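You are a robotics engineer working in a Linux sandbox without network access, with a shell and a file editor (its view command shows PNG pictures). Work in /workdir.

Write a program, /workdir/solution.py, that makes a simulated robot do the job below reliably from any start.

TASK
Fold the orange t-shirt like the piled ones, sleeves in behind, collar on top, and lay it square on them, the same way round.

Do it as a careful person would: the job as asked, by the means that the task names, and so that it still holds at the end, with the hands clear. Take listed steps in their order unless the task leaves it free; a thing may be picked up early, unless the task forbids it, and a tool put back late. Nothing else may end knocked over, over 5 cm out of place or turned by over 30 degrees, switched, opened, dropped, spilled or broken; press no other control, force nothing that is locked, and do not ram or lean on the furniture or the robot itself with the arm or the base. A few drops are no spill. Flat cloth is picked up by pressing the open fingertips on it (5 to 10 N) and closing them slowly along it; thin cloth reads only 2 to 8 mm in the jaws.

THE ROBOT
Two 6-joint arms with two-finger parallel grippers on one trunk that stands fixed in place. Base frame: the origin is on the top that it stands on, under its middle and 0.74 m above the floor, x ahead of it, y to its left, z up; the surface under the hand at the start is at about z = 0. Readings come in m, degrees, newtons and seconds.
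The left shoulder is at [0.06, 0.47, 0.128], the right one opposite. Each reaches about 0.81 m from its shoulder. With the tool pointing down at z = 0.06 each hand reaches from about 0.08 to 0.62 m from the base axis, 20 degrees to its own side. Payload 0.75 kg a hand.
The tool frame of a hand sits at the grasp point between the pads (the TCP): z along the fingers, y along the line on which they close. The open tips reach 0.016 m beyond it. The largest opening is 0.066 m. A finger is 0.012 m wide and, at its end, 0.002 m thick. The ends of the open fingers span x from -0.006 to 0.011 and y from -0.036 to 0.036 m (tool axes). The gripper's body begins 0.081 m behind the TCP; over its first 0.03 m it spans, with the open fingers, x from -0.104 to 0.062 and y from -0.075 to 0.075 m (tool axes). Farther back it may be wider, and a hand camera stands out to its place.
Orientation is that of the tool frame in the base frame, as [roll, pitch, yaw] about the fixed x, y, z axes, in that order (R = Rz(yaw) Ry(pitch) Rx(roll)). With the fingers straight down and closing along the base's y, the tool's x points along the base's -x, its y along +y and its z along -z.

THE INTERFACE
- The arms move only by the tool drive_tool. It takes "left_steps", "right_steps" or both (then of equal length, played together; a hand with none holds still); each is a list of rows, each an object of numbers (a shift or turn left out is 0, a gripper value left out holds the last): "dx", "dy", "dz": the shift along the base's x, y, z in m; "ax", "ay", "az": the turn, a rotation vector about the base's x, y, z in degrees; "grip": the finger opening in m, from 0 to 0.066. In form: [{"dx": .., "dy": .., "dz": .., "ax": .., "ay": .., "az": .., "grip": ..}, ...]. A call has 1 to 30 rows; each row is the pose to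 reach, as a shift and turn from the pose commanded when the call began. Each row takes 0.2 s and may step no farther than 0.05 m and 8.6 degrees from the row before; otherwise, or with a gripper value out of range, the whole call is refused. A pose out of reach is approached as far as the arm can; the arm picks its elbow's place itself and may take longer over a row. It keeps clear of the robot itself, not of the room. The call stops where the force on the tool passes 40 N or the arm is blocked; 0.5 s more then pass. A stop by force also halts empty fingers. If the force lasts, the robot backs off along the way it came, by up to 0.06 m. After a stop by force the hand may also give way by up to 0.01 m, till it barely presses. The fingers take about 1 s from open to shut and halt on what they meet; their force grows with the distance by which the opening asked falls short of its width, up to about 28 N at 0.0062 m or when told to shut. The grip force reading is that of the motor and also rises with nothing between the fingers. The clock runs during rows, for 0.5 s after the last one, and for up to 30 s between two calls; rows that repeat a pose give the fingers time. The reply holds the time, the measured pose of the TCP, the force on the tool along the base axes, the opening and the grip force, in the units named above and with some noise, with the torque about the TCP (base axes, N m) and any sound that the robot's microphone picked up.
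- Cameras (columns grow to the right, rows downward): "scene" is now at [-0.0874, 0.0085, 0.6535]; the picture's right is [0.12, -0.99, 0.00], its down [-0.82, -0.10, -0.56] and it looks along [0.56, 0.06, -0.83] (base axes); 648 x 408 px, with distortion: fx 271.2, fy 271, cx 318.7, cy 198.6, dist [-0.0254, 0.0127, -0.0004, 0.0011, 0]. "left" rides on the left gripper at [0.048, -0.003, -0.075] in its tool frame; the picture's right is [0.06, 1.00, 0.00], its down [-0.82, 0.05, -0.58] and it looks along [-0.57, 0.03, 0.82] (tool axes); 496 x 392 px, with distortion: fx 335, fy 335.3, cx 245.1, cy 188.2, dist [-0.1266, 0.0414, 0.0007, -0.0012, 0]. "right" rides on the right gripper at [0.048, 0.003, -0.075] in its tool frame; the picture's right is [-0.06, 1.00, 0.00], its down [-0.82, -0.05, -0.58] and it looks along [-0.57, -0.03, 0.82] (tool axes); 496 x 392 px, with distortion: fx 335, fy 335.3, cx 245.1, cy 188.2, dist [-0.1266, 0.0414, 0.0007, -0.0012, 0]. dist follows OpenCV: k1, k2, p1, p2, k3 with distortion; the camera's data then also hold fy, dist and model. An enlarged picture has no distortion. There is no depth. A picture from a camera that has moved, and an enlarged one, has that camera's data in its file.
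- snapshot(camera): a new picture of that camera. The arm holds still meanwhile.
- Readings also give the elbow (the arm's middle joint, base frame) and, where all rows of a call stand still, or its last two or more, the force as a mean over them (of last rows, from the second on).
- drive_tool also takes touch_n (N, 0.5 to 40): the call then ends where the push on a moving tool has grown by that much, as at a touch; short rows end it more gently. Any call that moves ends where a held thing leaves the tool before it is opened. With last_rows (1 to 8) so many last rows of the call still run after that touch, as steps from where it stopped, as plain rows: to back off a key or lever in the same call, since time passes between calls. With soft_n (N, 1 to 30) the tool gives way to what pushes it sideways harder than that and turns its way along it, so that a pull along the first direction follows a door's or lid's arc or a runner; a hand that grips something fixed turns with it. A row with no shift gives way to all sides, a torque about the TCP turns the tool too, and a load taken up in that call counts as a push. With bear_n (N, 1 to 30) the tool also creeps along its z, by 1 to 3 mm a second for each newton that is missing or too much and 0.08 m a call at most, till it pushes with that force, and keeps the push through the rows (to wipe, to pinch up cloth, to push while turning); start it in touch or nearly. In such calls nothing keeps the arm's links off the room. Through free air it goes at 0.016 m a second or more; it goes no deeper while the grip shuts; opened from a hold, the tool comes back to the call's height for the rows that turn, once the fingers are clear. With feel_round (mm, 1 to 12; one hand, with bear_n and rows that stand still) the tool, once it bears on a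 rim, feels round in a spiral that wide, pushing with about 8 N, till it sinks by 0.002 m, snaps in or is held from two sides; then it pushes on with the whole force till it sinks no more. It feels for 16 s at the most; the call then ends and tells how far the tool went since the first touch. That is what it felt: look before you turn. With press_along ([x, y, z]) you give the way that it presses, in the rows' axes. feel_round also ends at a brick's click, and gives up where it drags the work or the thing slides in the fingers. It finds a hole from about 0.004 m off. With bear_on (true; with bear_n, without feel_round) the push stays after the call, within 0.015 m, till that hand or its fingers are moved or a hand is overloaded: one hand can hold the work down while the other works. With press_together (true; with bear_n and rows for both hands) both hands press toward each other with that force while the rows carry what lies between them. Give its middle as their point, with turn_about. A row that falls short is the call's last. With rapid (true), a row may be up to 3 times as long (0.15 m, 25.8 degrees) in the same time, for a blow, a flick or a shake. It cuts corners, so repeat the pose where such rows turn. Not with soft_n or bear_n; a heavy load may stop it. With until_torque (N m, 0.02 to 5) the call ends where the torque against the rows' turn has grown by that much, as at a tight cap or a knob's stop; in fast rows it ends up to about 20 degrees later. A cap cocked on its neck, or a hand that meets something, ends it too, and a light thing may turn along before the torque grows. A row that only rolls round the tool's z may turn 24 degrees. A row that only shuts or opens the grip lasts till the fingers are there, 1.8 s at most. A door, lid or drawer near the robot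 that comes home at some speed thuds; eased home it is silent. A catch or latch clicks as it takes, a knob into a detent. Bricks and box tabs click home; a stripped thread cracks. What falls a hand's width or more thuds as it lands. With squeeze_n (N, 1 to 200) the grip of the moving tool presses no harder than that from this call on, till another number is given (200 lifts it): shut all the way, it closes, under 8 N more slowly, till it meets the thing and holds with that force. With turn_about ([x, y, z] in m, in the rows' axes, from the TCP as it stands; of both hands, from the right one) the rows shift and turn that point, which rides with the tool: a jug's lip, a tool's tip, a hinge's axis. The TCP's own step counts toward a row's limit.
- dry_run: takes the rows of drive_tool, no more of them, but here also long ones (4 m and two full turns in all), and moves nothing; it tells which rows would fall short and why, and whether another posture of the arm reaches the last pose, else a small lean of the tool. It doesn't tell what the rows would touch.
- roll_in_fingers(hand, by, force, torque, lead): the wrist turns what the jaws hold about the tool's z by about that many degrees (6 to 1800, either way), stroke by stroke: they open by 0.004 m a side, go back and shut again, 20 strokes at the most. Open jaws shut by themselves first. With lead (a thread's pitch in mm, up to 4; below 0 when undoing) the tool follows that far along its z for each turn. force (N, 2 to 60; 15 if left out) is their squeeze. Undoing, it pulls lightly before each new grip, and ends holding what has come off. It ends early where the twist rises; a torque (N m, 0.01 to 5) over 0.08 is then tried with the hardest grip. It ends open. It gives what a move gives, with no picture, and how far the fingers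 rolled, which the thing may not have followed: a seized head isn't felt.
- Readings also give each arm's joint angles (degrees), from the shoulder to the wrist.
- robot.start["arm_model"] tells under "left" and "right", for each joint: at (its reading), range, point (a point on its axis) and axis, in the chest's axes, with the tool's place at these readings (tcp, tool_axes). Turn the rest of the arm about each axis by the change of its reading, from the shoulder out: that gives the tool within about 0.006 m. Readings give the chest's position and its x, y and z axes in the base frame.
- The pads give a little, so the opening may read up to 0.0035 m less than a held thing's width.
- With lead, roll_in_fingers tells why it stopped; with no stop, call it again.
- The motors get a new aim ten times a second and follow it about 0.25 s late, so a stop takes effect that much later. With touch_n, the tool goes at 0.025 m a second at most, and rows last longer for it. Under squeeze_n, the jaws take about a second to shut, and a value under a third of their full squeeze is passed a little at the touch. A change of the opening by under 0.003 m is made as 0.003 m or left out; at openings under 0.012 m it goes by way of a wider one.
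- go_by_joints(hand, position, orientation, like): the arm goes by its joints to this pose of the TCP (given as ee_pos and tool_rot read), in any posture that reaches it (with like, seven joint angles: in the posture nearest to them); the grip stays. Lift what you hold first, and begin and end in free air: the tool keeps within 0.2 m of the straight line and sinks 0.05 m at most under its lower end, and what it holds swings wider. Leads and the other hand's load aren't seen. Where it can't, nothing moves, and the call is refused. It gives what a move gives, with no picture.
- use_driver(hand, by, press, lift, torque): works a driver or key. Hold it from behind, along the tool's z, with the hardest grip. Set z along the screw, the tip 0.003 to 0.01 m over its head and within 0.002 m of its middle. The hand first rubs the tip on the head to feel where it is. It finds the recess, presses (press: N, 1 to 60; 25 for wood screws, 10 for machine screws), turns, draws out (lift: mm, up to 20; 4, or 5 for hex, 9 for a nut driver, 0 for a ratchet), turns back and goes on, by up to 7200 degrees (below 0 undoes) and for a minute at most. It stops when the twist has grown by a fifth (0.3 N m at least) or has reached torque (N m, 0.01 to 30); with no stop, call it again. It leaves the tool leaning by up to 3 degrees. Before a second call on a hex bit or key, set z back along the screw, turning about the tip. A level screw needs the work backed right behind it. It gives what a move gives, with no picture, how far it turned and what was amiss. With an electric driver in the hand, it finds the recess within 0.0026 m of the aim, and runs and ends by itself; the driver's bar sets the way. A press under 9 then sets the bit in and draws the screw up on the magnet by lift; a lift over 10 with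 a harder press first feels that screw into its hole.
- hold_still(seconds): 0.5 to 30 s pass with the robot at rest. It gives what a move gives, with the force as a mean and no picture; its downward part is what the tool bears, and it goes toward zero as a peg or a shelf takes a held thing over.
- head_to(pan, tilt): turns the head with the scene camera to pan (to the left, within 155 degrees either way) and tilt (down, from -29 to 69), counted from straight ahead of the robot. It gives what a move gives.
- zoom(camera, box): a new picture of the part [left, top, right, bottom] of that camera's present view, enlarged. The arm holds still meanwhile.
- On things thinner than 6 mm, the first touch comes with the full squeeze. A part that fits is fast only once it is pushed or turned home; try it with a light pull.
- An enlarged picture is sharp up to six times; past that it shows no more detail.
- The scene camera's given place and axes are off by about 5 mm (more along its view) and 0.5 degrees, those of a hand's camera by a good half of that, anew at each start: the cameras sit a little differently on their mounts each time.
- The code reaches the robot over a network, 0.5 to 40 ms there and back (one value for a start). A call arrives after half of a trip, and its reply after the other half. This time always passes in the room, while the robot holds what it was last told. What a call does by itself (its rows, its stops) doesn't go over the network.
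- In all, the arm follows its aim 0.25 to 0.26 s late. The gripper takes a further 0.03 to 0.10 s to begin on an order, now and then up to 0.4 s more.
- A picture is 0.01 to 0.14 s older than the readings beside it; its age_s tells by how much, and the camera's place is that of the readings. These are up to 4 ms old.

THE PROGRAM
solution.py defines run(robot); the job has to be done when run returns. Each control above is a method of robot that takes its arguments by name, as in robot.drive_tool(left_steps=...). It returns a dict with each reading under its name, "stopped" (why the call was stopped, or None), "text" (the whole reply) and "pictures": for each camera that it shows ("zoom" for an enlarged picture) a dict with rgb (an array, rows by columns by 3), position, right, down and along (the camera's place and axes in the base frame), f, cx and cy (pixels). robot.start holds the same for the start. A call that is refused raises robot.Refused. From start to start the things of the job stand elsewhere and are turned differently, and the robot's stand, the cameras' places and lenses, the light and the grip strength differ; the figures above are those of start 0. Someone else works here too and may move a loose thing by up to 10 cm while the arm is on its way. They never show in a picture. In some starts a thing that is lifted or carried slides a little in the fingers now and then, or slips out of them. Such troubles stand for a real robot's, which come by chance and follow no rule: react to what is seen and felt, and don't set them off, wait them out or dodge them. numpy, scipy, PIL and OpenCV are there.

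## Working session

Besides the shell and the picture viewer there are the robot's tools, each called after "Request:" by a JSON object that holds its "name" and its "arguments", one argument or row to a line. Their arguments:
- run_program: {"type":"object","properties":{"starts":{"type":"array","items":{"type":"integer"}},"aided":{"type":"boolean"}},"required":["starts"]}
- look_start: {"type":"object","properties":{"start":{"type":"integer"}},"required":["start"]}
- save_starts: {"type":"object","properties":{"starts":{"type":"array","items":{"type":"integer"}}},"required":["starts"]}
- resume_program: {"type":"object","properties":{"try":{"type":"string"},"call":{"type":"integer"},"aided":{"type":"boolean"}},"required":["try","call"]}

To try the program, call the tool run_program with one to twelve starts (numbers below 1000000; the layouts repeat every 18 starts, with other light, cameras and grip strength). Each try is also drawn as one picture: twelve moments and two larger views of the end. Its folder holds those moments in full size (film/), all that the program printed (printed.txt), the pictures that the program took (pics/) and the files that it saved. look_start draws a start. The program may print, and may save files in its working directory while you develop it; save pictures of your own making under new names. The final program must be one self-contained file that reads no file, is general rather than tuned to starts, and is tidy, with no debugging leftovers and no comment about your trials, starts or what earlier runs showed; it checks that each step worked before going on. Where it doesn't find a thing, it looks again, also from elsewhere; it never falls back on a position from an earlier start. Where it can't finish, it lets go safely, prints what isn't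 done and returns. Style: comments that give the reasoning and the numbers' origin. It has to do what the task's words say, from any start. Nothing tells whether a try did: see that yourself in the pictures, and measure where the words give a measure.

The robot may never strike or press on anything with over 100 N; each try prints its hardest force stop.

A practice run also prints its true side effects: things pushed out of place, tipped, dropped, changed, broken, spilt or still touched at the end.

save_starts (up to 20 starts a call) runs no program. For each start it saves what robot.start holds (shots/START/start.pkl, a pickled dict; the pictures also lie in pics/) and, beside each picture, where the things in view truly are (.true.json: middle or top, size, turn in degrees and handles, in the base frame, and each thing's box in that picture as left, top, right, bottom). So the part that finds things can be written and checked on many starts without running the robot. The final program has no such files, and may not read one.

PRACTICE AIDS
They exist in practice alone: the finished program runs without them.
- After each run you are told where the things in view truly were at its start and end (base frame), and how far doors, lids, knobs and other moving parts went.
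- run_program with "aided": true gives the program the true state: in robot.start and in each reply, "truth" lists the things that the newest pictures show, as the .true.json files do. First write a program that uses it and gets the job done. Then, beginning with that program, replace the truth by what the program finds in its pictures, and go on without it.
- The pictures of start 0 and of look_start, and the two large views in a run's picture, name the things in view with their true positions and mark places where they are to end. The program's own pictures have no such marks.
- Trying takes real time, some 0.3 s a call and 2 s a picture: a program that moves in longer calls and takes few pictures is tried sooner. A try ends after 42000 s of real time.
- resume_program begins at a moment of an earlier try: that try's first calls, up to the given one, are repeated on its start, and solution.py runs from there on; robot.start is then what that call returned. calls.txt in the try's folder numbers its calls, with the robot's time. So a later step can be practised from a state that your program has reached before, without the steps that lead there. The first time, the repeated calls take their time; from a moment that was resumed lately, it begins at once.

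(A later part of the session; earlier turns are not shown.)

```bash
cd /workdir && wc -l dev/sol.py && sed -n 1,420p dev/sol.py
```

```text
1061 dev/sol.py
"""Fold the loose t-shirt like the piled ones and lay it square on them.

The shirt is hung by one long side and laid out on its front, both sides are folded in over its back and the hem is folded up. The
packet is then lifted by its folded end and laid over onto the pile, which brings the collar on top. Only one hand reaches the pile
where it stands, so it is pushed to where both do, and pushed back afterwards.

Lengths are in metres and angles in degrees, in the base frame unless a Frame is named.
"""
import re

import cv2
import numpy as np
from scipy import ndimage, optimize
from scipy.spatial.transform import Rotation, Slerp

HANDS = ('left', 'right')
UP = np.array([0.0, 0.0, 1.0])
PRESS_DOWN = [0, 0, -1]

# The arm, from its description and its model: TCP to fingertips, TCP to wrist, the length of a link, and the farthest that the wrist
# may be from the shoulder with the elbow still a little bent.
TIP, WRIST, LINK, REACH = 0.016, 0.2, 0.303, 0.575
# The corner of a fingertip on the camera's side, in tool axes.
CORNER = np.array([0.0075, 0.0, TIP])

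P = dict(cuff=0.015, bite=0.023, far_u=0.28, far_turn=0.5, apex=0.44, top_pull=1.05, hem_deep=0.026, short=0.056, deep=0.036, sweep=0.035, press=7,
         hem_sweep=0.03, fold_tilt=12, over=0.014, beyond=0.025, end_tilt=18, thin_tilt=2.5, droop=0.08, first=0.386,
         lift=0.015, taut=0.0, extra=0.05, strip=0.276, stretch=0.01, margin=0.06, flare=0, pinch=0.635)

# Outlines as the scene camera sees them. LOOSE: the shirt as it is left lying, in three panels with its back up; the origin is its
# right shoulder. PILED: a folded shirt about its middle, x toward the collar. HEAD: how far the shirt's upper edge lies below the
# collar's tips, by distance from the centre line.
LOOSE = np.array([(0.122, -0.158), (0.151, -0.142), (0.125, 0.334), (0.111, 0.421), (0.103, 0.580), (0.080, 0.584),
                  (-0.033, 0.490), (-0.019, 0.445), (-0.146, 0.432), (-0.140, -0.073), (0.055, -0.096), (0.095, -0.151)])
PILED = np.array([(0.163, 0.084), (0.146, 0.102), (0.142, 0.13), (0.132, 0.137), (-0.182, 0.134), (-0.182, -0.138), (0.135, -0.141),
                  (0.145, -0.133), (0.149, -0.08), (0.165, -0.063), (0.152, -0.03), (0.148, 0.01), (0.151, 0.05)])
HEAD = np.array([(0.04, 0.022), (0.077, 0.0), (0.093, 0.017), (0.14, 0.036)])
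PILE_HALF = np.array([0.186, 0.143])
PILE_TOP = 0.039
PILE_FOOT = -0.182
SHIRT_LENGTH = 0.69


class Failed(Exception):
    """The job cannot go on."""


class Again(Failed):
    """The step went wrong in a way that letting go and looking again may cure."""


def note(*a):
    print(*a)


def unit(angle):
    return np.array([np.cos(np.radians(angle)), np.sin(np.radians(angle))])


def azimuth(v):
    return float(np.degrees(np.arctan2(v[1], v[0])))


def wrap(angle):
    return (angle + 180.0) % 360.0 - 180.0


def at(xy, z):
    return np.array([xy[0], xy[1], z])


class Frame:
    """A place and a turn on the table."""

    def __init__(self, origin, angle):
        self.origin, self.angle = np.array(origin[:2], float), float(angle)
        self.x, self.y = unit(angle), unit(angle + 90)

    def world(self, p):
        return self.origin + np.asarray(p, float) @ np.array([self.x, self.y])

    def local(self, p):
        return (np.asarray(p, float)[..., :2] - self.origin) @ np.array([self.x, self.y]).T

    def toward(self, other, part):
        return Frame(self.origin + part * (other.origin - self.origin), self.angle + part * wrap(other.angle - self.angle))

    def near(self, other, distance, angle):
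        return np.linalg.norm(other.origin - self.origin) < distance and abs(wrap(other.angle - self.angle)) < angle

    def __repr__(self):
        return f'Frame({np.round(self.origin, 3)}, {self.angle:.1f})'


# ---------------------------------------------------------------- seeing

def project(cam, points):
    """Pixels of points in the base frame; far outside the picture for those that the lens cannot see."""
    d = points - cam['position']
    depth = d @ cam['along']
    depth = np.where(depth > 0.01, depth, np.nan)
    x, y = d @ cam['right'] / depth, d @ cam['down'] / depth
    r2 = x * x + y * y
    if 'dist' in cam:
        k1, k2, p1, p2, k3 = cam['dist']
        s = np.where(r2 < 3.0, 1 + k1 * r2 + k2 * r2 ** 2 + k3 * r2 ** 3, np.nan)
        x, y = x * s + 2 * p1 * x * y + p2 * (r2 + 2 * x * x), y * s + p1 * (r2 + 2 * y * y) + 2 * p2 * x * y
    uv = np.stack([cam['f'] * x + cam['cx'], cam.get('fy', cam['f']) * y + cam['cy']], -1)
    return np.nan_to_num(uv, nan=-100.0).astype(np.float32)


def mount_error(cam, position, rot, opening):
    """Where a hand's camera truly sits, from its given place and in tool axes, told by where it sees its own black fingertips."""
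    grey = cv2.GaussianBlur(cam['rgb'].astype(np.float32), (0, 0), 0.8).max(-1)
    dark = grey < 0.42 * np.percentile(grey, 90)
    corners = position + rot.apply([CORNER + (0, side * (opening / 2 + 0.001), 0) for side in (-1, 1)])
    seen = []
    for (u, v), inward in zip(project(cam, corners).astype(int) - 35, (1, -1)):
        rows, columns = np.nonzero(dark[v:v + 70, u:u + 70])
        if not len(rows):
            return np.zeros(3)
        k = np.argmax(inward * columns - rows)
        seen.append((u + columns[k], v + rows[k]))
    mm = optimize.least_squares(lambda d: (project(cam, corners - d / 1000) - seen).ravel(), np.ones(3), diff_step=0.05).x
    # The mounts differ by a few millimetres; much more means that something else dark was taken for a finger.
    return rot.inv().apply(mm / 1000) if np.linalg.norm(mm) < 10 else np.zeros(3)


class Plan:
    """A picture redrawn as a map of the level plane at height z, each cell being cloth, bare or unseen."""

    def __init__(self, cam, z, low=(-0.05, -1.0), high=(0.8, 0.9), step=0.002):
        self.z, self.low, self.step, self.eye = z, np.array(low, float), step, np.array(cam['position'][:2])
        x, y = np.meshgrid(np.arange(low[0], high[0], step), np.arange(low[1], high[1], step), indexing='ij')
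        self.xy = np.stack([x, y], -1)
        uv = project(cam, np.stack([x, y, np.full_like(x, z)], -1))
        smooth = cv2.GaussianBlur(cam['rgb'].astype(np.float32), (0, 0), 0.8)
        rgb = cv2.remap(smooth, uv[..., 0], uv[..., 1], cv2.INTER_LINEAR)
        # The robot is black, so dark cells count as unseen. The weights of the logarithms sum to zero, which cancels the light's
        # strength, and they put the grey table and the yellow wall on the same side, away from orange.
        self.seen = rgb.max(-1) > 0.42 * np.percentile(smooth.max(-1), 90)
        self.cloth = self.seen & (np.log(rgb + 8) @ [1.0, -1.5, 0.5] > 0.12)

    def index(self, p):
        i = np.rint((np.asarray(p) - self.low) / self.step).astype(int)
        return tuple(np.clip(i[..., k], 0, self.seen.shape[k] - 1) for k in (0, 1))

    def blobs(self):
        """Masks of the patches of cloth that cover a fifth of a folded shirt or more."""
        labels, count = ndimage.label(ndimage.binary_opening(self.cloth, iterations=1))
        areas = np.bincount(labels.ravel()) * self.step ** 2
        return [ndimage.binary_fill_holes(labels == k) for k in range(1, count + 1) if areas[k] > 0.02]

    def rim(self, mask, facing=None):
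        """Points of the outline that no arm hides; with facing, only those that face the camera or only those that do not."""
        hidden = ndimage.binary_dilation(ndimage.binary_opening(~self.seen & ~mask, iterations=3), iterations=4)
        rim = mask & ~ndimage.binary_erosion(mask) & ~hidden
        if facing is not None:
            inward = np.stack(np.gradient(ndimage.gaussian_filter(mask.astype(float), 4)), -1)
            rim &= ((inward * (self.xy - self.eye)).sum(-1) > 0) == facing
        return self.xy[rim]

    def edge(self, p, out, inside=0.04, outside=0.05, mask=None):
        """How far from p, along out, the cloth ends; None unless bare table is seen just beyond it or beyond its shadow."""
        mask = self.cloth if mask is None else mask
        t = np.arange(outside, -inside, -0.001)
        found = []
        for side in (-0.004, 0.0, 0.004):
            i = self.index(p + side * np.array([-out[1], out[0]]) + t[:, None] * out)
            on, bare = mask[i], self.seen[i] & ~mask[i]
            starts = [k for k in range(4, len(t) - 5) if on[k:k + 5].all() and not on[k - 1]]
            if starts and bare[max(0, starts[0] - 18):starts[0]].sum() >= 3:
                found.append(t[starts[0]])
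        return float(np.median(found)) if len(found) >= 2 else None


def outline_distance(polygon, points):
    a, b = polygon, np.roll(polygon, -1, 0)
    d = points[:, None] - a
    t = np.clip((d * (b - a)).sum(-1) / ((b - a) ** 2).sum(-1), 0, 1)
    return np.linalg.norm(d - t[..., None] * (b - a), axis=-1).min(1)


def fit_outline(polygon, rim, angles, centre, weight=1.0):
    """The Frame that lays the polygon on the rim's points, and the share of them that then lie on it."""
    if len(rim) < 50:
        return None, 0.0
    some = slice(None, None, max(1, len(rim) // 300))
    rim, weight = rim[some], np.broadcast_to(weight, len(rim))[some]
    distance = lambda q: outline_distance(polygon, Frame(q, q[2] * 100).local(rim))
    middle = (polygon.max(0) + polygon.min(0)) / 2
    fits = [optimize.least_squares(lambda q: weight * distance(q), [*(centre - Frame((0, 0), angle).world(middle)), angle / 100],
                                   loss='soft_l1', f_scale=0.004, max_nfev=40) for angle in angles]
    # A fit that has turned far from all the angles tried has matched the wrong sides.
    best = min(fits, key=lambda fit: (np.abs(np.array(angles) - 100 * fit.x[2]).min() > 20, fit.cost)).x
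    return Frame(best, wrap(best[2] * 100)), float(np.average(distance(best) < 0.012, weights=weight))


def fit_line(t, value):
    """A straight line through most of the values, leaving out the worst."""
    keep = np.ones(len(t), bool)
    for _ in range(4):
        line = np.polyfit(t[keep], value[keep], 1)
        error = np.abs(np.polyval(line, t) - value)
        keep = error <= max(0.004, np.percentile(error, 70))
    return line


class Shape:
    """The shirt lying flat, at any stage of folding. Its frame's y points to the collar; low and high are the lines of its sides."""

    def __init__(self, plan, mask, collar_about, straight):
        self.plan, self.mask, self.straight = plan, mask, straight
        self.points = plan.xy[mask]
        box = cv2.minAreaRect((self.points * 1000).astype(np.float32))
        if min(box[1]) < 220:
            raise Failed('the shirt is bunched up')
        self.frame = Frame(self.points.mean(0), collar_about - 90 + ((box[2] - collar_about + 45) % 90 - 45))
        for _ in range(2):
            self.measure()
            self.frame = Frame(self.frame.origin, self.frame.angle - np.degrees(np.arctan((self.low[0] + self.high[0]) / 2)))
        self.measure()

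    def profile(self, axis):
        """Stations 4 mm apart along one axis, with the cloth's least and greatest reach along the other."""
        q = self.frame.local(self.points)
        cell = np.rint(q[:, axis] / 0.004).astype(int)
        cells = np.unique(cell)
        return cells * 0.004, ndimage.minimum(q[:, 1 - axis], cell, cells), ndimage.maximum(q[:, 1 - axis], cell, cells)

    def measure(self):
        y, low, high = self.profile(1)
        body = (y > y[0] + 0.04) & (y < y[-1] - 0.08)
        # While the far sleeve is still spread, that side is straight only up to the armpit.
        part = body & (y < y[0] + self.straight)
        self.low, self.high = fit_line(y[body], low[body]), fit_line(y[part], high[part])
        x, foot, head = self.profile(0)
        self.foot = float(np.median(foot))
        self.area = len(self.points) * self.plan.step ** 2
        # The collar is the pair of peaks, 0.154 apart as in HEAD, that stands highest and has the deepest dip between.
        gap = round(0.154 / 0.004)
        peak = ndimage.maximum_filter1d(head, 5)
        score = [peak[k] + peak[k + gap] - np.median(head[k + 8:k + gap - 8]) for k in range(len(x) - gap)]
        k = int(np.argmax(ndimage.uniform_filter1d(np.array(score), 5, mode='nearest')))
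        self.collar = np.array([(x[k] + x[k + gap]) / 2, (peak[k] + peak[k + gap]) / 2])
        self.notch = float(self.collar[1] - np.median(head[k + 8:k + gap - 8]))
        self.length = self.collar[1] - self.foot

    def side(self, sign, y):
        return float(np.polyval(self.high if sign > 0 else self.low, y))

    def width(self, y):
        return self.side(1, y) - self.side(-1, y)

    def outward(self, sign):
        slope = (self.high if sign > 0 else self.low)[0]
        return sign * unit(self.frame.angle - np.degrees(np.arctan(slope)))

    def edge_point(self, sign, y):
        p = self.frame.world((self.side(sign, y), y))
        out = self.outward(sign)
        return p + (self.plan.edge(p, out, mask=self.mask) or 0.0) * out

    def corner(self, sign):
        """The y at which the foot end meets one side."""
        p = self.edge_point(sign, self.foot + 0.03) - 0.024 * self.outward(sign)
        return self.frame.local(p - (self.plan.edge(p, -self.frame.y, 0.04, 0.1, self.mask) or 0.03) * self.frame.y)[1]

    def __repr__(self):
        c = self.collar
        return (f'Shape {self.frame} length {self.length:.3f} widths {self.width(c[1] - 0.06):.3f} {self.width(self.foot + 0.02):.3f} '
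                f'collar->low {c[0] - self.side(-1, c[1] - 0.06):.3f} ->high {self.side(1, c[1] - 0.06) - c[0]:.3f} notch {self.notch:.3f} area {self.area:.3f}')


# ---------------------------------------------------------------- moving

def pointing(yaw):
    """Fingers straight down, the gripper's long side toward yaw and its camera on the other."""
    return Rotation.from_euler('z', yaw, degrees=True) * Rotation.from_euler('y', 180, degrees=True)


def leaned(rot, tilt, toward):
    """rot, tilted so that the fingertips lead in the direction toward."""
    return Rotation.from_rotvec(np.radians(tilt) * at(unit(toward - 90), 0)) * rot


def tcp(tip, rot):
    return tip - rot.apply(TIP * UP), rot


# All the ways in which the tool may be swung off a wished orientation without rolling it, and where its z then points.
SWINGS = np.stack(np.meshgrid(np.arange(-132, 133, 3), np.arange(-99, 100, 3), [0]), -1).reshape(-1, 3)
SWUNG = Rotation.from_rotvec(SWINGS, degrees=True).apply(UP)


class Arms:
    """Both arms, driven through poses given as (TCP position, Rotation)."""

    def __init__(self, robot):
        self.robot, self.last = robot, robot.start
        chest = np.array(robot.start['chest position'])
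        self.shoulder = {h: chest + robot.start['arm_model'][h]['point'][1] for h in HANDS}

    def pos(self, hand):
        return np.array(self.last[hand + '_ee_pos'], float)

    def rot(self, hand):
        return Rotation.from_euler('xyz', self.last[hand + '_tool_rot'], degrees=True)

    def width(self, hand):
        return self.last[hand + '_width']

    def push(self, hand):
        return self.last[hand + '_wrist_force'][2]

    def tip(self, hand):
        return self.pos(hand) + self.rot(hand).apply(TIP * UP)

    def strain(self, hand, tip, along):
        """By how many mm and degrees a pose exceeds the arm's reach and the wrist's bend (22 keeps it off its singular pose)."""
        wrist = tip - (WRIST + TIP) * along - self.shoulder[hand]
        far, flat = np.linalg.norm(wrist, axis=-1), np.linalg.norm(wrist[..., :2], axis=-1)
        slope = np.arctan2(wrist[..., 2], flat) - np.arccos(np.minimum(1.0, far / (2 * LINK)))
        cosine = np.cos(slope) * (wrist * along)[..., :2].sum(-1) / flat + np.sin(slope) * along[..., 2]
        bend = np.degrees(np.arccos(np.clip(cosine, -1, 1)))
        return np.maximum(0.0, far - REACH) * 1000 + np.maximum(0.0, bend - 116) + np.maximum(0.0, 22 - bend)

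    def pose(self, hand, tip, wish, stiff=(1, 3)):
        """The reachable pose with the fingertips at tip that is nearest to wish; stiff prices swings about the tool's x and y."""
        cost = 5 * self.strain(hand, tip, SWUNG @ wish.as_matrix().T) + np.linalg.norm(SWINGS[:, :2] * stiff, axis=1)
        return tcp(tip, wish * Rotation.from_rotvec(SWINGS[np.argmin(cost)], degrees=True))

    def touching(self, hand, xy, wish):
        """An orientation for xy on the table, swung only about the line of the fingertips, so that both still touch."""
        rot = self.pose(hand, at(xy, 0.04), wish, (1000, 1))[1]
        along = rot.apply(UP)
        if self.strain(hand, at(xy, 0.04), along) > 15 or along[2] > -0.55:
            raise Failed('the shirt is out of reach')
        return rot

    def shifted(self, hands, shift):
        return {h: self.pose(h, self.tip(h) + shift, self.rot(h), (1, 1)) for h in hands}

    def drive(self, rows, **options):
        try:
            self.last = self.robot.drive_tool(**{h + '_steps': r for h, r in rows.items()}, **options)
        except self.robot.Refused as refusal:
            note('  REFUSED', refusal)
            self.last = dict(self.robot.hold_still(seconds=0.5), stopped=str(refusal))
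        return self.last['stopped']

    def still(self, hands, rows, **options):
        return self.drive({h: rows for h in hands}, **options)

    def rows(self, path, speed):
        """Rows from the measured pose through the path's stops, each with the number of stops that are done after it.

        The robot adds them to the commanded pose, which takes out the sag that the soft joints have just now.
        """
        start = now = {h: (self.pos(h), self.rot(h)) for h in path[0]}
        for k, stop in enumerate(path):
            # A row lasts 0.2 s and may turn 8.6 degrees.
            count = max(max(np.linalg.norm(stop[h][0] - now[h][0]) / (0.2 * speed),
                            np.degrees((stop[h][1] * now[h][1].inv()).magnitude()) / 8.0) for h in now)
            turn = {h: Slerp([0, 1], Rotation.concatenate([now[h][1], stop[h][1]])) for h in now}
            for f in np.linspace(0, 1, max(1, int(np.ceil(count))) + 1)[1:]:
                values = {h: (*(now[h][0] + f * (stop[h][0] - now[h][0]) - start[h][0]),
                              *(turn[h](f) * start[h][1].inv()).as_rotvec(degrees=True)) for h in now}
                yield k + int(f), {h: dict(zip(('dx', 'dy', 'dz', 'ax', 'ay', 'az'), map(float, v))) for h, v in values.items()}
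            now = stop

    def follow(self, path, speed=0.2, grip=None, **options):
        """Go through the path's stops (a pose for each moving hand); returns why the robot stopped, or None."""
        fingers = {} if grip is None else {'grip': grip}
        fell_short = False
        while path:
            done, rows = zip(*list(self.rows(path, speed))[:30])
            if self.drive({h: [{**row[h], **fingers} for row in rows] for h in path[0]}, **options):
                return self.last['stopped']
            # A row out of reach ends the call. Its stop is tried once more from there, and then left out.
            short = re.search(r'out of reach[^\n]*?row (\d+)', self.last['text'])
            reached = done[min(int(short[1]), len(done)) - 1] if short else done[-1]
            path = path[max(reached, 1 if short and fell_short else 0):]
            fell_short = bool(short)
        return None


# ---------------------------------------------------------------- steering the pile

def arc(pose, length, bend):
    """Where a pile at (x, y, angle) ends when it is pushed sideways by length (to its left if above 0), bending by radians a metre.

    Its side stays flush with the two fingertips, so it runs like a cart and has to be steered like one.
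    """
    turn = bend * length
    chord, mean = length * np.sinc(turn / 2 / np.pi), np.radians(pose[2]) + turn / 2
    return pose[0] - chord * np.sin(mean), pose[1] + chord * np.cos(mean), pose[2] + np.degrees(turn)


def crowding(pose, plate):
    """By how much a pile comes nearer than 0.135 to the middle of the right arm's plate (radius 0.115) or leaves the table."""
    c, s = np.cos(np.radians(pose[2])), np.sin(np.radians(pose[2]))
    dx, dy = plate[0] - pose[0], plate[1] - pose[1]
    gap = np.hypot(np.maximum(np.abs(dx * c + dy * s) - PILE_HALF[0], 0), np.maximum(np.abs(dy * c - dx * s) - PILE_HALF[1], 0))
    return np.maximum.reduce([0.135 - gap, pose[0] - 0.51, 0.34 - pose[0], pose[1] + 0.135, -0.72 - pose[1], 0 * gap])


def plan_push(pile, miss, plate):
    """The first of at most two arcs (length, bend) that bring miss(x, y, angle) well under 1."""
    length, bend = (g.ravel() for g in np.meshgrid(np.r_[-0.3:-0.02:0.015, 0.03:0.301:0.015, 0.0], np.linspace(-2.4, 2.4, 25)))
    start = (*pile.origin, pile.angle)
    middle = [v[:, None] for v in arc(start, length, bend)]
    # Few, short and straight pushes are the surest. Crowding is dear, beyond what the pile has where it stands.
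    price = 0.5 * (length != 0) + np.abs(length) * (0.3 + 0.1 * bend ** 2) + length ** 2
    crowded = lambda pose: np.maximum.reduce([crowding(arc(pose, f * length, bend), plate) for f in (0.25, 0.5, 0.75, 1)])
    dear = lambda pose: price + 300 * np.maximum(crowded(pose) - crowding(start, plate), 0)
    cost = dear(start) + (dear(middle) + 2 * np.maximum(miss(*arc(middle, length, bend)), 0.4)).min(1)
    k = np.argmin(np.where(length == 0, np.inf, cost))
    return float(length[k]), float(bend[k])
```

```bash
cd /workdir && sed -n 420,860p dev/sol.py
```

```text
def around(goal, distance, angle):
    """A measure of the pile's pose that is under 1 near goal."""
    return lambda x, y, turn: np.maximum(np.hypot(x - goal.origin[0], y - goal.origin[1]) / distance, np.abs(turn - goal.angle) / angle)


def in_reach_of_both(x, y, turn):
    """Under 1 where the left hand reaches over the pile's collar and the right one, at its foot, is clear of the camera's post."""
    least, most = 0.347 + 0.0018 * turn, 0.39 + 0.004 * turn + 0.65 * (y + 0.15)
    return np.maximum.reduce([1 + (least - x) / 0.025, 1 + (x - most) / 0.025, np.abs(y + 0.162) / 0.03, np.abs(turn - 11) / 13])


# ---------------------------------------------------------------- the job

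class Grip:
    """A place on the cloth's edge to be taken between one finger on the cloth and one on the table.

    out points off the cloth there; near a corner, end points to the other edge, which is kept margin away. The inner finger lands
    deep inside. tilt raises it by the cloth's thickness, so that the outer one scrapes the table and gets under the edge.
    """

    def __init__(self, point, out, wish, end=None, margin=0.018, deep=0.026, tilt=None, inset=0.04, exact=False):
        self.point, self.out, self.wish, self.end = np.array(point), out, wish, end
        self.margin, self.deep, self.tilt, self.inset, self.exact = margin, deep, P['thin_tilt'] if tilt is None else tilt, inset, exact


class Job:
    def __init__(self, robot):
        self.robot, self.arms = robot, Arms(robot)
        self.pile = None
        self.home = None
        self.pile_top = PILE_TOP
        self.sight = None
        self.view = {}
        self.mount = {h: mount_error(robot.start['pictures'][h], self.arms.pos(h), self.arms.rot(h), self.arms.width(h)) for h in HANDS}
        note('mount', self.mount)
        # By how much the pile ends turned beyond the pushing hand's reading, for pushes to its left and right; learnt as it goes.
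        self.veer = {1: 2.0, -1: 0.0}

    # ------------------------------------------------------------ looking

    def picture(self, camera='scene'):
        return self.robot.snapshot(camera=camera)['pictures'][camera]

    def close_up(self, hand, point, z=0.006):
        cam = self.picture(hand)
        self.view[hand] = dict(cam, position=cam['position'] + self.arms.rot(hand).apply(self.mount[hand]))
        return Plan(self.view[hand], z, point - 0.14, point + 0.14, 0.001)

    def find_pile(self):
        """Measure the pile. The outline that faces the camera is the lowest shirt's rounded edge; the rest is the edge of its top."""
        near = np.array([0.4, -0.6]) if self.pile is None else self.pile.origin
        angles = np.arange(-30, 31, 15) if self.pile is None else self.pile.angle + np.array([-15, 0, 15])
        for pan in (0.6 * azimuth(near), azimuth(near), 0.3 * azimuth(near)):
            self.robot.head_to(pan=pan, tilt=46)
            cam = self.picture()
            plans = Plan(cam, 0.012), Plan(cam, self.pile_top)
            masks = [min(plan.blobs(), key=lambda b: np.linalg.norm(plan.xy[b].mean(0) - near), default=None) for plan in plans]
            if masks[0] is None or masks[1] is None:
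                continue
            low, top = plans[0].rim(masks[0], True), plans[1].rim(masks[1], False)
            centre = plans[1].xy[masks[1]].mean(0)
            fit, share = fit_outline(PILED, np.r_[low, top], angles, centre, np.r_[np.ones(len(low)), np.full(len(top), 0.25)])
            if share > 0.45:
                self.pile, self.sight = fit, (plans[0], masks[0])
                self.top_shirt = fit_outline(PILED, top, [fit.angle], centre)[0] or fit
                note('pile', self.pile, round(share, 2), 'top', self.top_shirt, getattr(self.robot, 'piles', ''))
                return self.pile
        raise Failed('the pile cannot be made out')

    def shirt(self, z):
        """The map and the mask of the largest patch of cloth that is not the pile."""
        for pan in (0, 20, -15):
            self.robot.head_to(pan=pan, tilt=50)
            plan = Plan(self.picture(), z)
            blobs = [b for b in plan.blobs() if np.linalg.norm(plan.xy[b].mean(0) - self.pile.origin) > 0.2]
            if blobs:
                self.sight = plan, max(blobs, key=np.sum)
                return self.sight
        raise Failed('the shirt is not to be seen')

    def loose_shirt(self):
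        plan, mask = self.shirt(0.006)
        frame, share = fit_outline(LOOSE, plan.rim(mask), range(-60, 61, 30), plan.xy[mask].mean(0))
        note('loose', frame, share)
        if share < 0.7:
            raise Failed('the loose shirt cannot be made out')
        return frame

    def shape(self, collar_about, z=0.006, straight=1.0):
        shape = Shape(*self.shirt(z), collar_about, straight)
        note(shape)
        if hasattr(self.robot, 'report'):
            self.robot.report()
        return shape

    def unmoved(self):
        """Just before a touch: has cloth appeared beside the thing last measured, where the table was bare?"""
        before, mask = self.sight
        distance = ndimage.distance_transform_edt(~mask) * before.step
        bare = before.seen & (ndimage.distance_transform_edt(~before.cloth) * before.step > 0.008) & (distance < 0.1)
        new = ndimage.binary_opening(Plan(self.picture(), before.z).cloth & bare, iterations=1)
        if new.sum() * before.step ** 2 > 0.0012:
            note('  MOVED', new.sum() * before.step ** 2)
            raise Again('things keep being moved')

    # ------------------------------------------------------------ handling

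    def park(self, hands=HANDS):
        """Hands up and over their own shoulders, out of the scene camera's view of the table."""
        arms = self.arms
        rise = {h: arms.pose(h, at(arms.tip(h), max(arms.tip(h)[2], 0.12)), arms.rot(h), (1, 1)) for h in hands}
        away = {h: (np.array([0.24, 0.56 if h == 'left' else -0.56, 0.3]), pointing(0)) for h in hands}
        arms.follow([rise, away], speed=0.24)

    def bear(self, hands, force, rows=5):
        """Creep down until the fingers press with about that force."""
        arms = self.arms
        for _ in range(3):
            arms.still(hands, [{}] * rows, bear_n=force, press_along=PRESS_DOWN)
            if all(0.5 * force < arms.push(h) < force + 6 for h in hands):
                return
            rows = 3

    def slide(self, now, goal, spots, top=0.012, spread=0.0):
        """Press on the cloth at spots (in now) and slide it over the smooth table to goal, drawing the hands apart by spread."""
        arms = self.arms
        poses = lambda z: {h: arms.pose(h, at(now.world(spots[h]), z), pointing(now.angle), (1, 1)) for h in spots}
        arms.follow([poses(top + 0.045)], speed=0.24, grip=0.012)
        self.unmoved()
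        arms.follow([poses(top - 0.002)])
        self.bear(spots, 3, 6)
        held = {h: now.local(arms.tip(h)) for h in spots}
        apart = {h: spread / 2 * unit(azimuth(held[h] - np.mean(list(held.values()), 0))) for h in spots}
        path = []
        for f in (0.25, 0.5, 0.75, 1):
            frame = now.toward(goal, f)
            path.append({h: arms.pose(h, at(frame.world(held[h] + min(1, 2 * f) * apart[h]), arms.tip(h)[2]), pointing(frame.angle), (1, 1))
                         for h in spots})
        arms.follow(path, speed=0.15, bear_n=3, press_along=PRESS_DOWN)
        self.park()

    @staticmethod
    def viewing(xy, z, rot):
        """Where the fingertips stand, at height z, for the hand's camera to have xy between them in its picture."""
        eye, ray = rot.apply([0.048, 0, -0.075 - TIP]), rot.apply([-0.45, 0, 0.89])
        ahead = (eye - ray * (z + eye[2]) / ray[2])[:2]
        return at(xy - ahead * min(1.0, 0.05 / max(np.linalg.norm(ahead), 1e-6)), z)

    def aim(self, grips, opening, check):
        """Find each grip's edge with the hand's own camera, from two heights; returns the places and turns for the fingertips.

        The hand truly points some degrees off its reading. That makes the edge seem to shift between the two pictures, taken 0.1 apart
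        along the fingers, and so the shift tells the tilt to take out.
        """
        arms = self.arms
        centre = lambda g: g.point + (opening / 2 - g.deep) * g.out
        probe = lambda g: g.point - (0.0 if g.end is None else max(0.0, 0.03 - g.margin) * g.end)
        rot = {h: arms.touching(h, centre(g), leaned(g.wish, g.tilt, azimuth(-g.out))) for h, g in grips.items()}
        # A far corner has to be in the picture too.
        corner = lambda g: g.point + max(0.0, g.margin - 0.03) * (0.0 if g.end is None else g.end)
        view = lambda h: self.viewing(centre(grips[h]) + 0.6 * (corner(grips[h]) - grips[h].point), 0.04, rot[h])
        arms.follow([{h: arms.pose(h, view(h) - 0.1 * rot[h].apply(UP), rot[h], (1, 1)) for h in grips}], speed=0.24, grip=0.066)
        if check:
            self.unmoved()
        far = {}
        for h, g in grips.items():
            plan = self.close_up(h, g.point)
            along = None if g.end is None else plan.edge(g.point - g.inset * g.out, g.end, 0.08 - g.margin, 0.06 + g.margin)
            if along is not None and abs(along - g.margin) > 0.012:
                g.point = g.point + (along - g.margin) * g.end
            far[h] = plan.edge(probe(g), g.out, 0.065, 0.06)
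            g.point = g.point + (far[h] or 0.0) * g.out
            note('  far', h, along and round(along, 4), far[h] and round(far[h], 4))
        arms.follow([{h: arms.pose(h, view(h), rot[h], (1, 1)) for h in grips}], speed=0.24)
        poses = {}
        for h, g in grips.items():
            plan = self.close_up(h, g.point)
            near = plan.edge(probe(g), g.out, 0.035, 0.04)
            if near is None and far[h] is None:
                raise Again('the edge of the cloth is not where it was seen')
            slope = 0.0 if None in (near, far[h]) else float(np.clip(-near / 0.1, -0.12, 0.12))
            g.point = g.point + (near or 0.0) * g.out
            along = None if g.end is None else plan.edge(g.point - (g.deep - 0.008) * g.out, g.end, 0.04 - g.margin, 0.04 + g.margin)
            if along is not None:
                g.point = g.point + (along - g.margin) * g.end
            note('  aim', h, 'near', near and round(near, 4), 'tilt', round(np.degrees(slope), 1), 'along', along and round(along, 4))
            poses[h] = (centre(g) - 0.036 * slope * g.out, leaned(rot[h], np.degrees(slope), azimuth(g.out)))
        return poses

    def off_corner(self, hand, grip, opening):
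        """The shift that fingers resting beside a corner still lack.

        A leaning hand's camera looks so flatly at the table that each millimetre by which the hand's height is misread moves the
        corner by two. The touch tells that height, so the last picture is read again with it.
        """
        finger = self.arms.pos(hand) + self.arms.rot(hand).apply(CORNER)
        plan = Plan(self.view[hand], finger[2] + 0.003, finger[:2] - 0.14, finger[:2] + 0.14, 0.001)
        along = plan.edge(finger[:2] - 0.012 * grip.out, grip.end, 0.04, 0.07)
        shift = (0.0 if along is None else along - grip.margin) * grip.end
        across = plan.edge(finger[:2] + shift - 0.005 * grip.end, grip.out, 0.02, 0.03)
        note('  off corner', along, across)
        return shift + (0.0 if across is None else across + opening / 2 - grip.deep) * grip.out

    def touch_down(self, grips, poses, opening):
        arms = self.arms
        down = lambda z: [{h: tcp(at(xy, z + opening / 2 * np.radians(grips[h].tilt)), rot) for h, (xy, rot) in poses.items()}]
        arms.follow(down(0.03), speed=0.1, grip=opening)
        arms.follow(down(0.003), speed=0.1)
        self.bear(grips, P['press'], 4)
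        for h in (h for h in grips if grips[h].exact):
            for _ in range(2):
                shift = self.off_corner(h, grips[h], opening)
                if np.linalg.norm(shift) < 0.005:
                    break
                tip, rot = arms.tip(h) + at(shift, 0), poses[h][1]
                arms.follow([arms.shifted([h], 0.05 * UP)], speed=0.15)
                arms.follow([{h: tcp(tip + 0.02 * UP, rot)}], speed=0.1)
                arms.follow([{h: tcp(tip, rot)}], speed=0.1)
                self.bear([h], P['press'], 4)

    def grasp(self, grips, check=True):
        arms = self.arms
        # After a miss: first a deeper bite, then less tilt, then more.
        for deeper, steeper in ((0, 0), (0.006, 0), (0, -3), (0.004, 6)):
            for g in grips.values():
                g.deep, g.tilt = g.deep + deeper, g.tilt + steeper
            opening = max(g.deep for g in grips.values()) + 0.014
            self.touch_down(grips, self.aim(grips, opening, check), opening)
            before, check = {h: arms.tip(h) for h in grips}, False
            if arms.still(grips, [{'grip': 0.0}], bear_n=P['press'], press_along=PRESS_DOWN):
                arms.still(grips, [{'grip': 0.0}])
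            for h in grips:
                self.picture(h)
            # Thin cloth reads 2 mm or more.
            grips = {h: g for h, g in grips.items() if arms.width(h) < 0.0008}
            if not grips:
                return
            for h, g in grips.items():
                # A hand that was drawn off the cloth as it shut stood on its outer finger alone.
                if (arms.tip(h) - before[h])[:2] @ g.out > 0.15 * opening:
                    g.tilt -= 5
                note('  MISSED', h, g.tilt)
            arms.follow([arms.shifted(grips, 0.05 * UP)])
        raise Again('the fingers do not get hold of the cloth')

    def carry(self, path, speed=0.2):
        arms = self.arms
        # A stop with the cloth still in the fingers is passing: the last stop is made for once more.
        for stops in (path, path[-1:]):
            stopped = arms.follow(stops, speed=speed)
            if any(arms.width(h) < 0.0008 for h in path[0]):
                raise Again('the cloth slipped out of the fingers')
            if not stopped:
                return
        raise Again(stopped)

    def release(self, hands, sweep=None):
        """Let go. With sweep, the half-open fingers first leave toward the cloth's edge, which strokes the bite out flat."""
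        arms = self.arms
        arms.still(hands, [{'grip': 0.035 if sweep is None else 0.02}])
        if sweep is None:
            arms.follow([{h: arms.pose(h, arms.tip(h) - arms.rot(h).apply(0.05 * UP) + 0.02 * UP, arms.rot(h), (1, 1)) for h in hands}], grip=0.035)
        else:
            arms.follow([arms.shifted(hands, sweep)], speed=0.1)
            arms.follow([arms.shifted(hands, 0.06 * UP)], grip=0.035)
        self.park(hands)

    def widths(self, line, low, high, stations):
        """The width of the cloth as a straight line over y in line, from its edges near x = low and high; None if too few show."""
        plan = Plan(self.picture(), 0.008)
        sides = []
        for x, sign in ((low, -1), (high, 1)):
            found = [(y, plan.edge(line.world((x, y)), sign * line.x, 0.06, 0.09)) for y in stations]
            found = np.array([(y, x + sign * beyond) for y, beyond in found if beyond is not None])
            note('  side', np.round(found.T, 3).tolist())
            if len(found) < len(stations) / 2:
                return None
            sides.append(fit_line(*found.T))
        return sides[1] - sides[0]

    # ------------------------------------------------------------ moving the pile

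    def shove(self, length, bend):
        """Push the pile along one arc with the open fingers flat against its side."""
        arms, way = self.arms, np.sign(length)
        start = (*self.pile.origin, self.pile.angle)
        pile = lambda travel: Frame(arc(start, travel, bend)[:2], arc(start, travel, bend)[2])
        stretch = lambda hand, xy: np.linalg.norm(xy - arms.shoulder[hand][:2])
        # The soft arm trails its aim by the 0.006.
        beside = lambda travel, lever, gap: pile(travel).world((lever, -way * (PILE_HALF[1] - 0.006 + gap)))
        # Friction under the pile asks for a lever of its mean radius squared, 0.015, for each unit of bend. The push is steady as long
        # as that point lies between the fingertips, which leaves 0.02 to spare where the reach is short.
        lever = 0.018 * bend - 0.005
        if stretch('right', beside(0, lever, 0.04)) > 0.56:
            lever -= 0.015
        # A hand that leans out to reach would hang its body on the pile, so there the left one pushes first, fingertips leading.
        hand = 'left' if way < 0 and stretch('right', beside(0, lever, 0.04)) > 0.58 else 'right'
        travel = length
        while hand == 'left' and stretch(hand, beside(travel, lever, 0)) > 0.68 and abs(travel) > 0.04:
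            travel -= way * 0.01

        def pose(travel, gap, z):
            yaw = pile(travel).angle + way * 90 - self.veer[way]
            return {hand: arms.pose(hand, at(beside(travel, lever, gap), z), leaned(pointing(yaw), 10, yaw), (3, 1))}
        note('  shove', hand, length, round(bend, 2), 'to', pile(travel))
        arms.follow([pose(0, 0.04, 0.14)], speed=0.24, grip=0.066)
        self.unmoved()
        for gap in (0.04, 0.07, 0.1):
            arms.follow([pose(0, gap, 0.1), pose(0, gap, 0.006)], speed=0.2, grip=0.066)
            self.bear([hand], 4)
            # On the table the fingertips read under 0.012; higher, they stand on something.
            if arms.tip(hand)[2] < 0.014:
                break
            arms.follow([arms.shifted([hand], 0.08 * UP)])
        else:
            raise Again('no room beside the pile')
        z = arms.tip(hand)[2]
        if hand == 'right':
            arms.follow([pose(f * travel, 0, z) for f in np.linspace(0, 1, 6)], speed=0.1, bear_n=4, press_along=PRESS_DOWN)
        else:
            # Fingers that lean this far would dig into the table, so they hover. The soft joints swallow 0.02 of the first lift.
            arms.follow([arms.shifted([hand], 0.028 * UP)], speed=0.1)
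            for part in np.linspace(0, travel, 2 + int(abs(travel) / 0.04)):
                arms.follow([pose(part, 0, z + 0.007)], speed=0.1)
        self.pile = pile(travel)
        arms.follow([arms.shifted([hand], at(-0.025 * way * self.pile.y, 0.012)), arms.shifted([hand], at(-0.035 * way * self.pile.y, 0.13))])
        self.park([hand])
        return self.pile

    def move_pile(self, miss, at_worst=1.0):
        """Push the pile until miss is under 1; after six pushes, under at_worst will do."""
        pile = self.find_pile()
        for pushes in range(10):
            if miss(*pile.origin, pile.angle) < (1.0 if pushes < 6 else at_worst):
                return
            length, bend = plan_push(pile, miss, self.arms.shoulder['right'])
            expected = self.shove(length, bend)
            self.home = self.home or pile
            pile = self.find_pile()
            if abs(length) > 0.1:
                self.veer[np.sign(length)] += 0.6 * np.clip(wrap(pile.angle - expected.angle), -5, 5)
        raise Failed('the pile does not go where it is pushed')

    # ------------------------------------------------------------ the steps

    def make_room(self):
        """Bring the loose shirt to where both hands reach its right end, and the pile out of the way of its hem."""
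        self.find_pile()
        goal = Frame((0.30, 0.02), -19)
        for distance, angle in ((0.015, 4), (0.04, 9), (0.05, 12)):
            loose = self.loose_shirt()
            if loose.near(goal, distance, angle):
                break
            # Both spots lie where all three panels overlap.
            self.slide(loose, goal, {'left': (0.037, 0.38), 'right': (0.035, 0.019)})
        # The hem will lie at y = -0.33, and the gripper that holds it reaches 0.05 farther.
        if self.pile.world(PILED)[:, 1].max() > -0.365:
            self.move_pile(around(Frame((self.pile.origin[0], -0.56), self.pile.angle), 0.045, 20))

    def first_side(self):
        """Hang the shirt by its right sleeve and hem corner, lay it out on its front and fold the held side in over its back."""
        arms, s = self.arms, 0.166
        loose = self.loose_shirt()
        # The sleeve's upper edge leaves the shoulder at -59 degrees and is 0.19 long. The sleeve's lower part is doubled under it,
        # so only a shallow bite near the cuff, where the sleeve is 0.04 wide, is sure to miss that part.
        sleeve = Frame(loose.origin, loose.angle - 59)
        self.grasp({'left': Grip(sleeve.world((0.19 - P['cuff'], 0)), -sleeve.y, pointing(sleeve.angle), sleeve.x, P['cuff'], P['bite'], 1.0, 0.02, True)})
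        # Lifting the sleeve bares the hem's corner.
        lying = arms.shifted(['left'], 0.01 * UP)
        self.carry([arms.shifted(['left'], [0, 0.02, 0.06]), {'left': arms.pose('left', at(loose.world((0, 0.125)), 0.23), pointing(-70))}])
        self.picture()
        try:
            self.grasp({'right': Grip(loose.world((0.045, -0.094)), unit(loose.angle - 96), pointing(loose.angle - 6), unit(loose.angle - 6))}, False)
        except Again:
            self.park(['right'])
            arms.follow([lying])
            raise
        # The fold is to run along x = 0.165, clear of the arms' plates. The sleeve's flap is the longer one.
        fold, longer = 0.165, {'left': 0.857 * s - 0.022, 'right': 0.0}
        y = {'left': 0.311 - 0.55 * s, 'right': -0.285}
        more = dict.fromkeys(HANDS, 0.0)

        def tips(x, z, lean, slack=0.0, droop=0.0):
            """Hands with the hem's corner at x from the fold and height z; the longer flap goes on from there, leaning toward the robot."""
            onward = np.array([-np.sin(np.radians(lean)), 0, np.cos(np.radians(lean))])
            return {h: arms.pose(h, np.array([fold + x + more[h], y[h] * (1 - slack), z]) + (longer[h] - droop * (h == 'left')) * onward,
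                                 pointing(-90), (1, 5)) for h in HANDS}
        droop, lift, taut = P['droop'], P['lift'], -P['taut'] / 0.52
        self.carry([arms.shifted(HANDS, 0.05 * UP), tips(0.17, 0.27, 0, 0.17, 0.04), tips(0.22, 0.40, 0, 0, droop), tips(0.32, 0.54 + lift, 0, taut, droop),
                    tips(0.413, 0.581 + lift, 0, taut, droop)])
        self.robot.head_to(pan=0, tilt=25)
        self.picture()
        self.robot.head_to(pan=0, tilt=50)
        # Down and back at 45 degrees lays the hanging cloth out; then the flap goes up and over.
        self.carry([tips(0.378, 0.49 + lift / 2, 5, taut, droop), tips(0.056, 0.203, 25, taut), tips(-0.02, 0.135, 28, taut)])
        self.picture()
        self.carry([tips(-0.032, 0.088, -5), tips(0.014, 0.054, -52), tips(0.028, 0.024, -88)])
        # The body is 0.497 wide and is to end 0.264 wide, so one fold leaves 0.38. A fold moves by half of what the hand does.
        width = self.widths(Frame((fold - 0.035, 0), 0), 0.0, P['first'], np.arange(0.0, -0.29, -0.02))
        more['right'] = 0.02 if width is None else float(np.clip(2 * (np.polyval(width, y['right']) - P['first']), 0, 0.05))
        more['left'] = P['extra']
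        note('  more', more, width)
        self.carry([tips(0.028, 0.018, -90)], 0.12)
        self.picture()
        self.release(HANDS)

    def smooth(self):
        """Draw out a ridge across the shirt, which shows as missing length."""
        arms = self.arms
        shape = self.shape(90, straight=0.33)
        for rounds in range(3):
            missing, frame, (x, y) = SHIRT_LENGTH - shape.length, shape.frame, shape.collar
            if missing < 0.014 + 0.004 * rounds or missing > 0.13:
                break
            if shape.length > P['pinch'] + 0.03 * rounds:
                self.slide(frame, frame, {'left': (x + 0.04, y - 0.05), 'right': (x + 0.02, shape.foot + 0.05)}, 0.006, missing + 0.02)
            else:
                # A pleat this deep would lie under the pressing finger, so the shirt is drawn by its edges: beside the collar and at the hem.
                way = {'left': frame.y, 'right': -frame.y}
                self.grasp({'left': Grip(frame.world((x + 0.1, y - 0.02)), frame.y, pointing(frame.angle), deep=0.022),
                            'right': Grip(frame.world((x + 0.06, shape.foot)), -frame.y, pointing(frame.angle), deep=0.022)})
                pulled = {h: arms.tip(h) + at((missing / 2 + 0.008) * way[h], 0) for h in HANDS}
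                self.carry([{h: arms.pose(h, pulled[h] + 0.025 * UP, pointing(frame.angle)) for h in HANDS}], 0.1)
                self.release(HANDS)
            shape = self.shape(90, straight=0.33)
        if shape.length < 0.64 or shape.area < 0.235:
            raise Failed('the shirt does not lie flat')

    def second_side(self):
        """Fold the far side in, held by the sleeve's upper edge and the hem's corner."""
        arms, top, hem = self.arms, 'left', 'right'
        shape = self.shape(90, straight=0.33)
        if shape.width(shape.foot + 0.05) < 0.34:
            raise Failed('the far side does not lie spread')
        frame = shape.frame
        x, _, head = shape.profile(0)
        station = min(shape.collar[0] + P['far_u'], x[-1] - 0.025)
        near = np.abs(x - station + 0.01) < 0.025
        edge = np.polyfit(x[near], head[near], 1)
```

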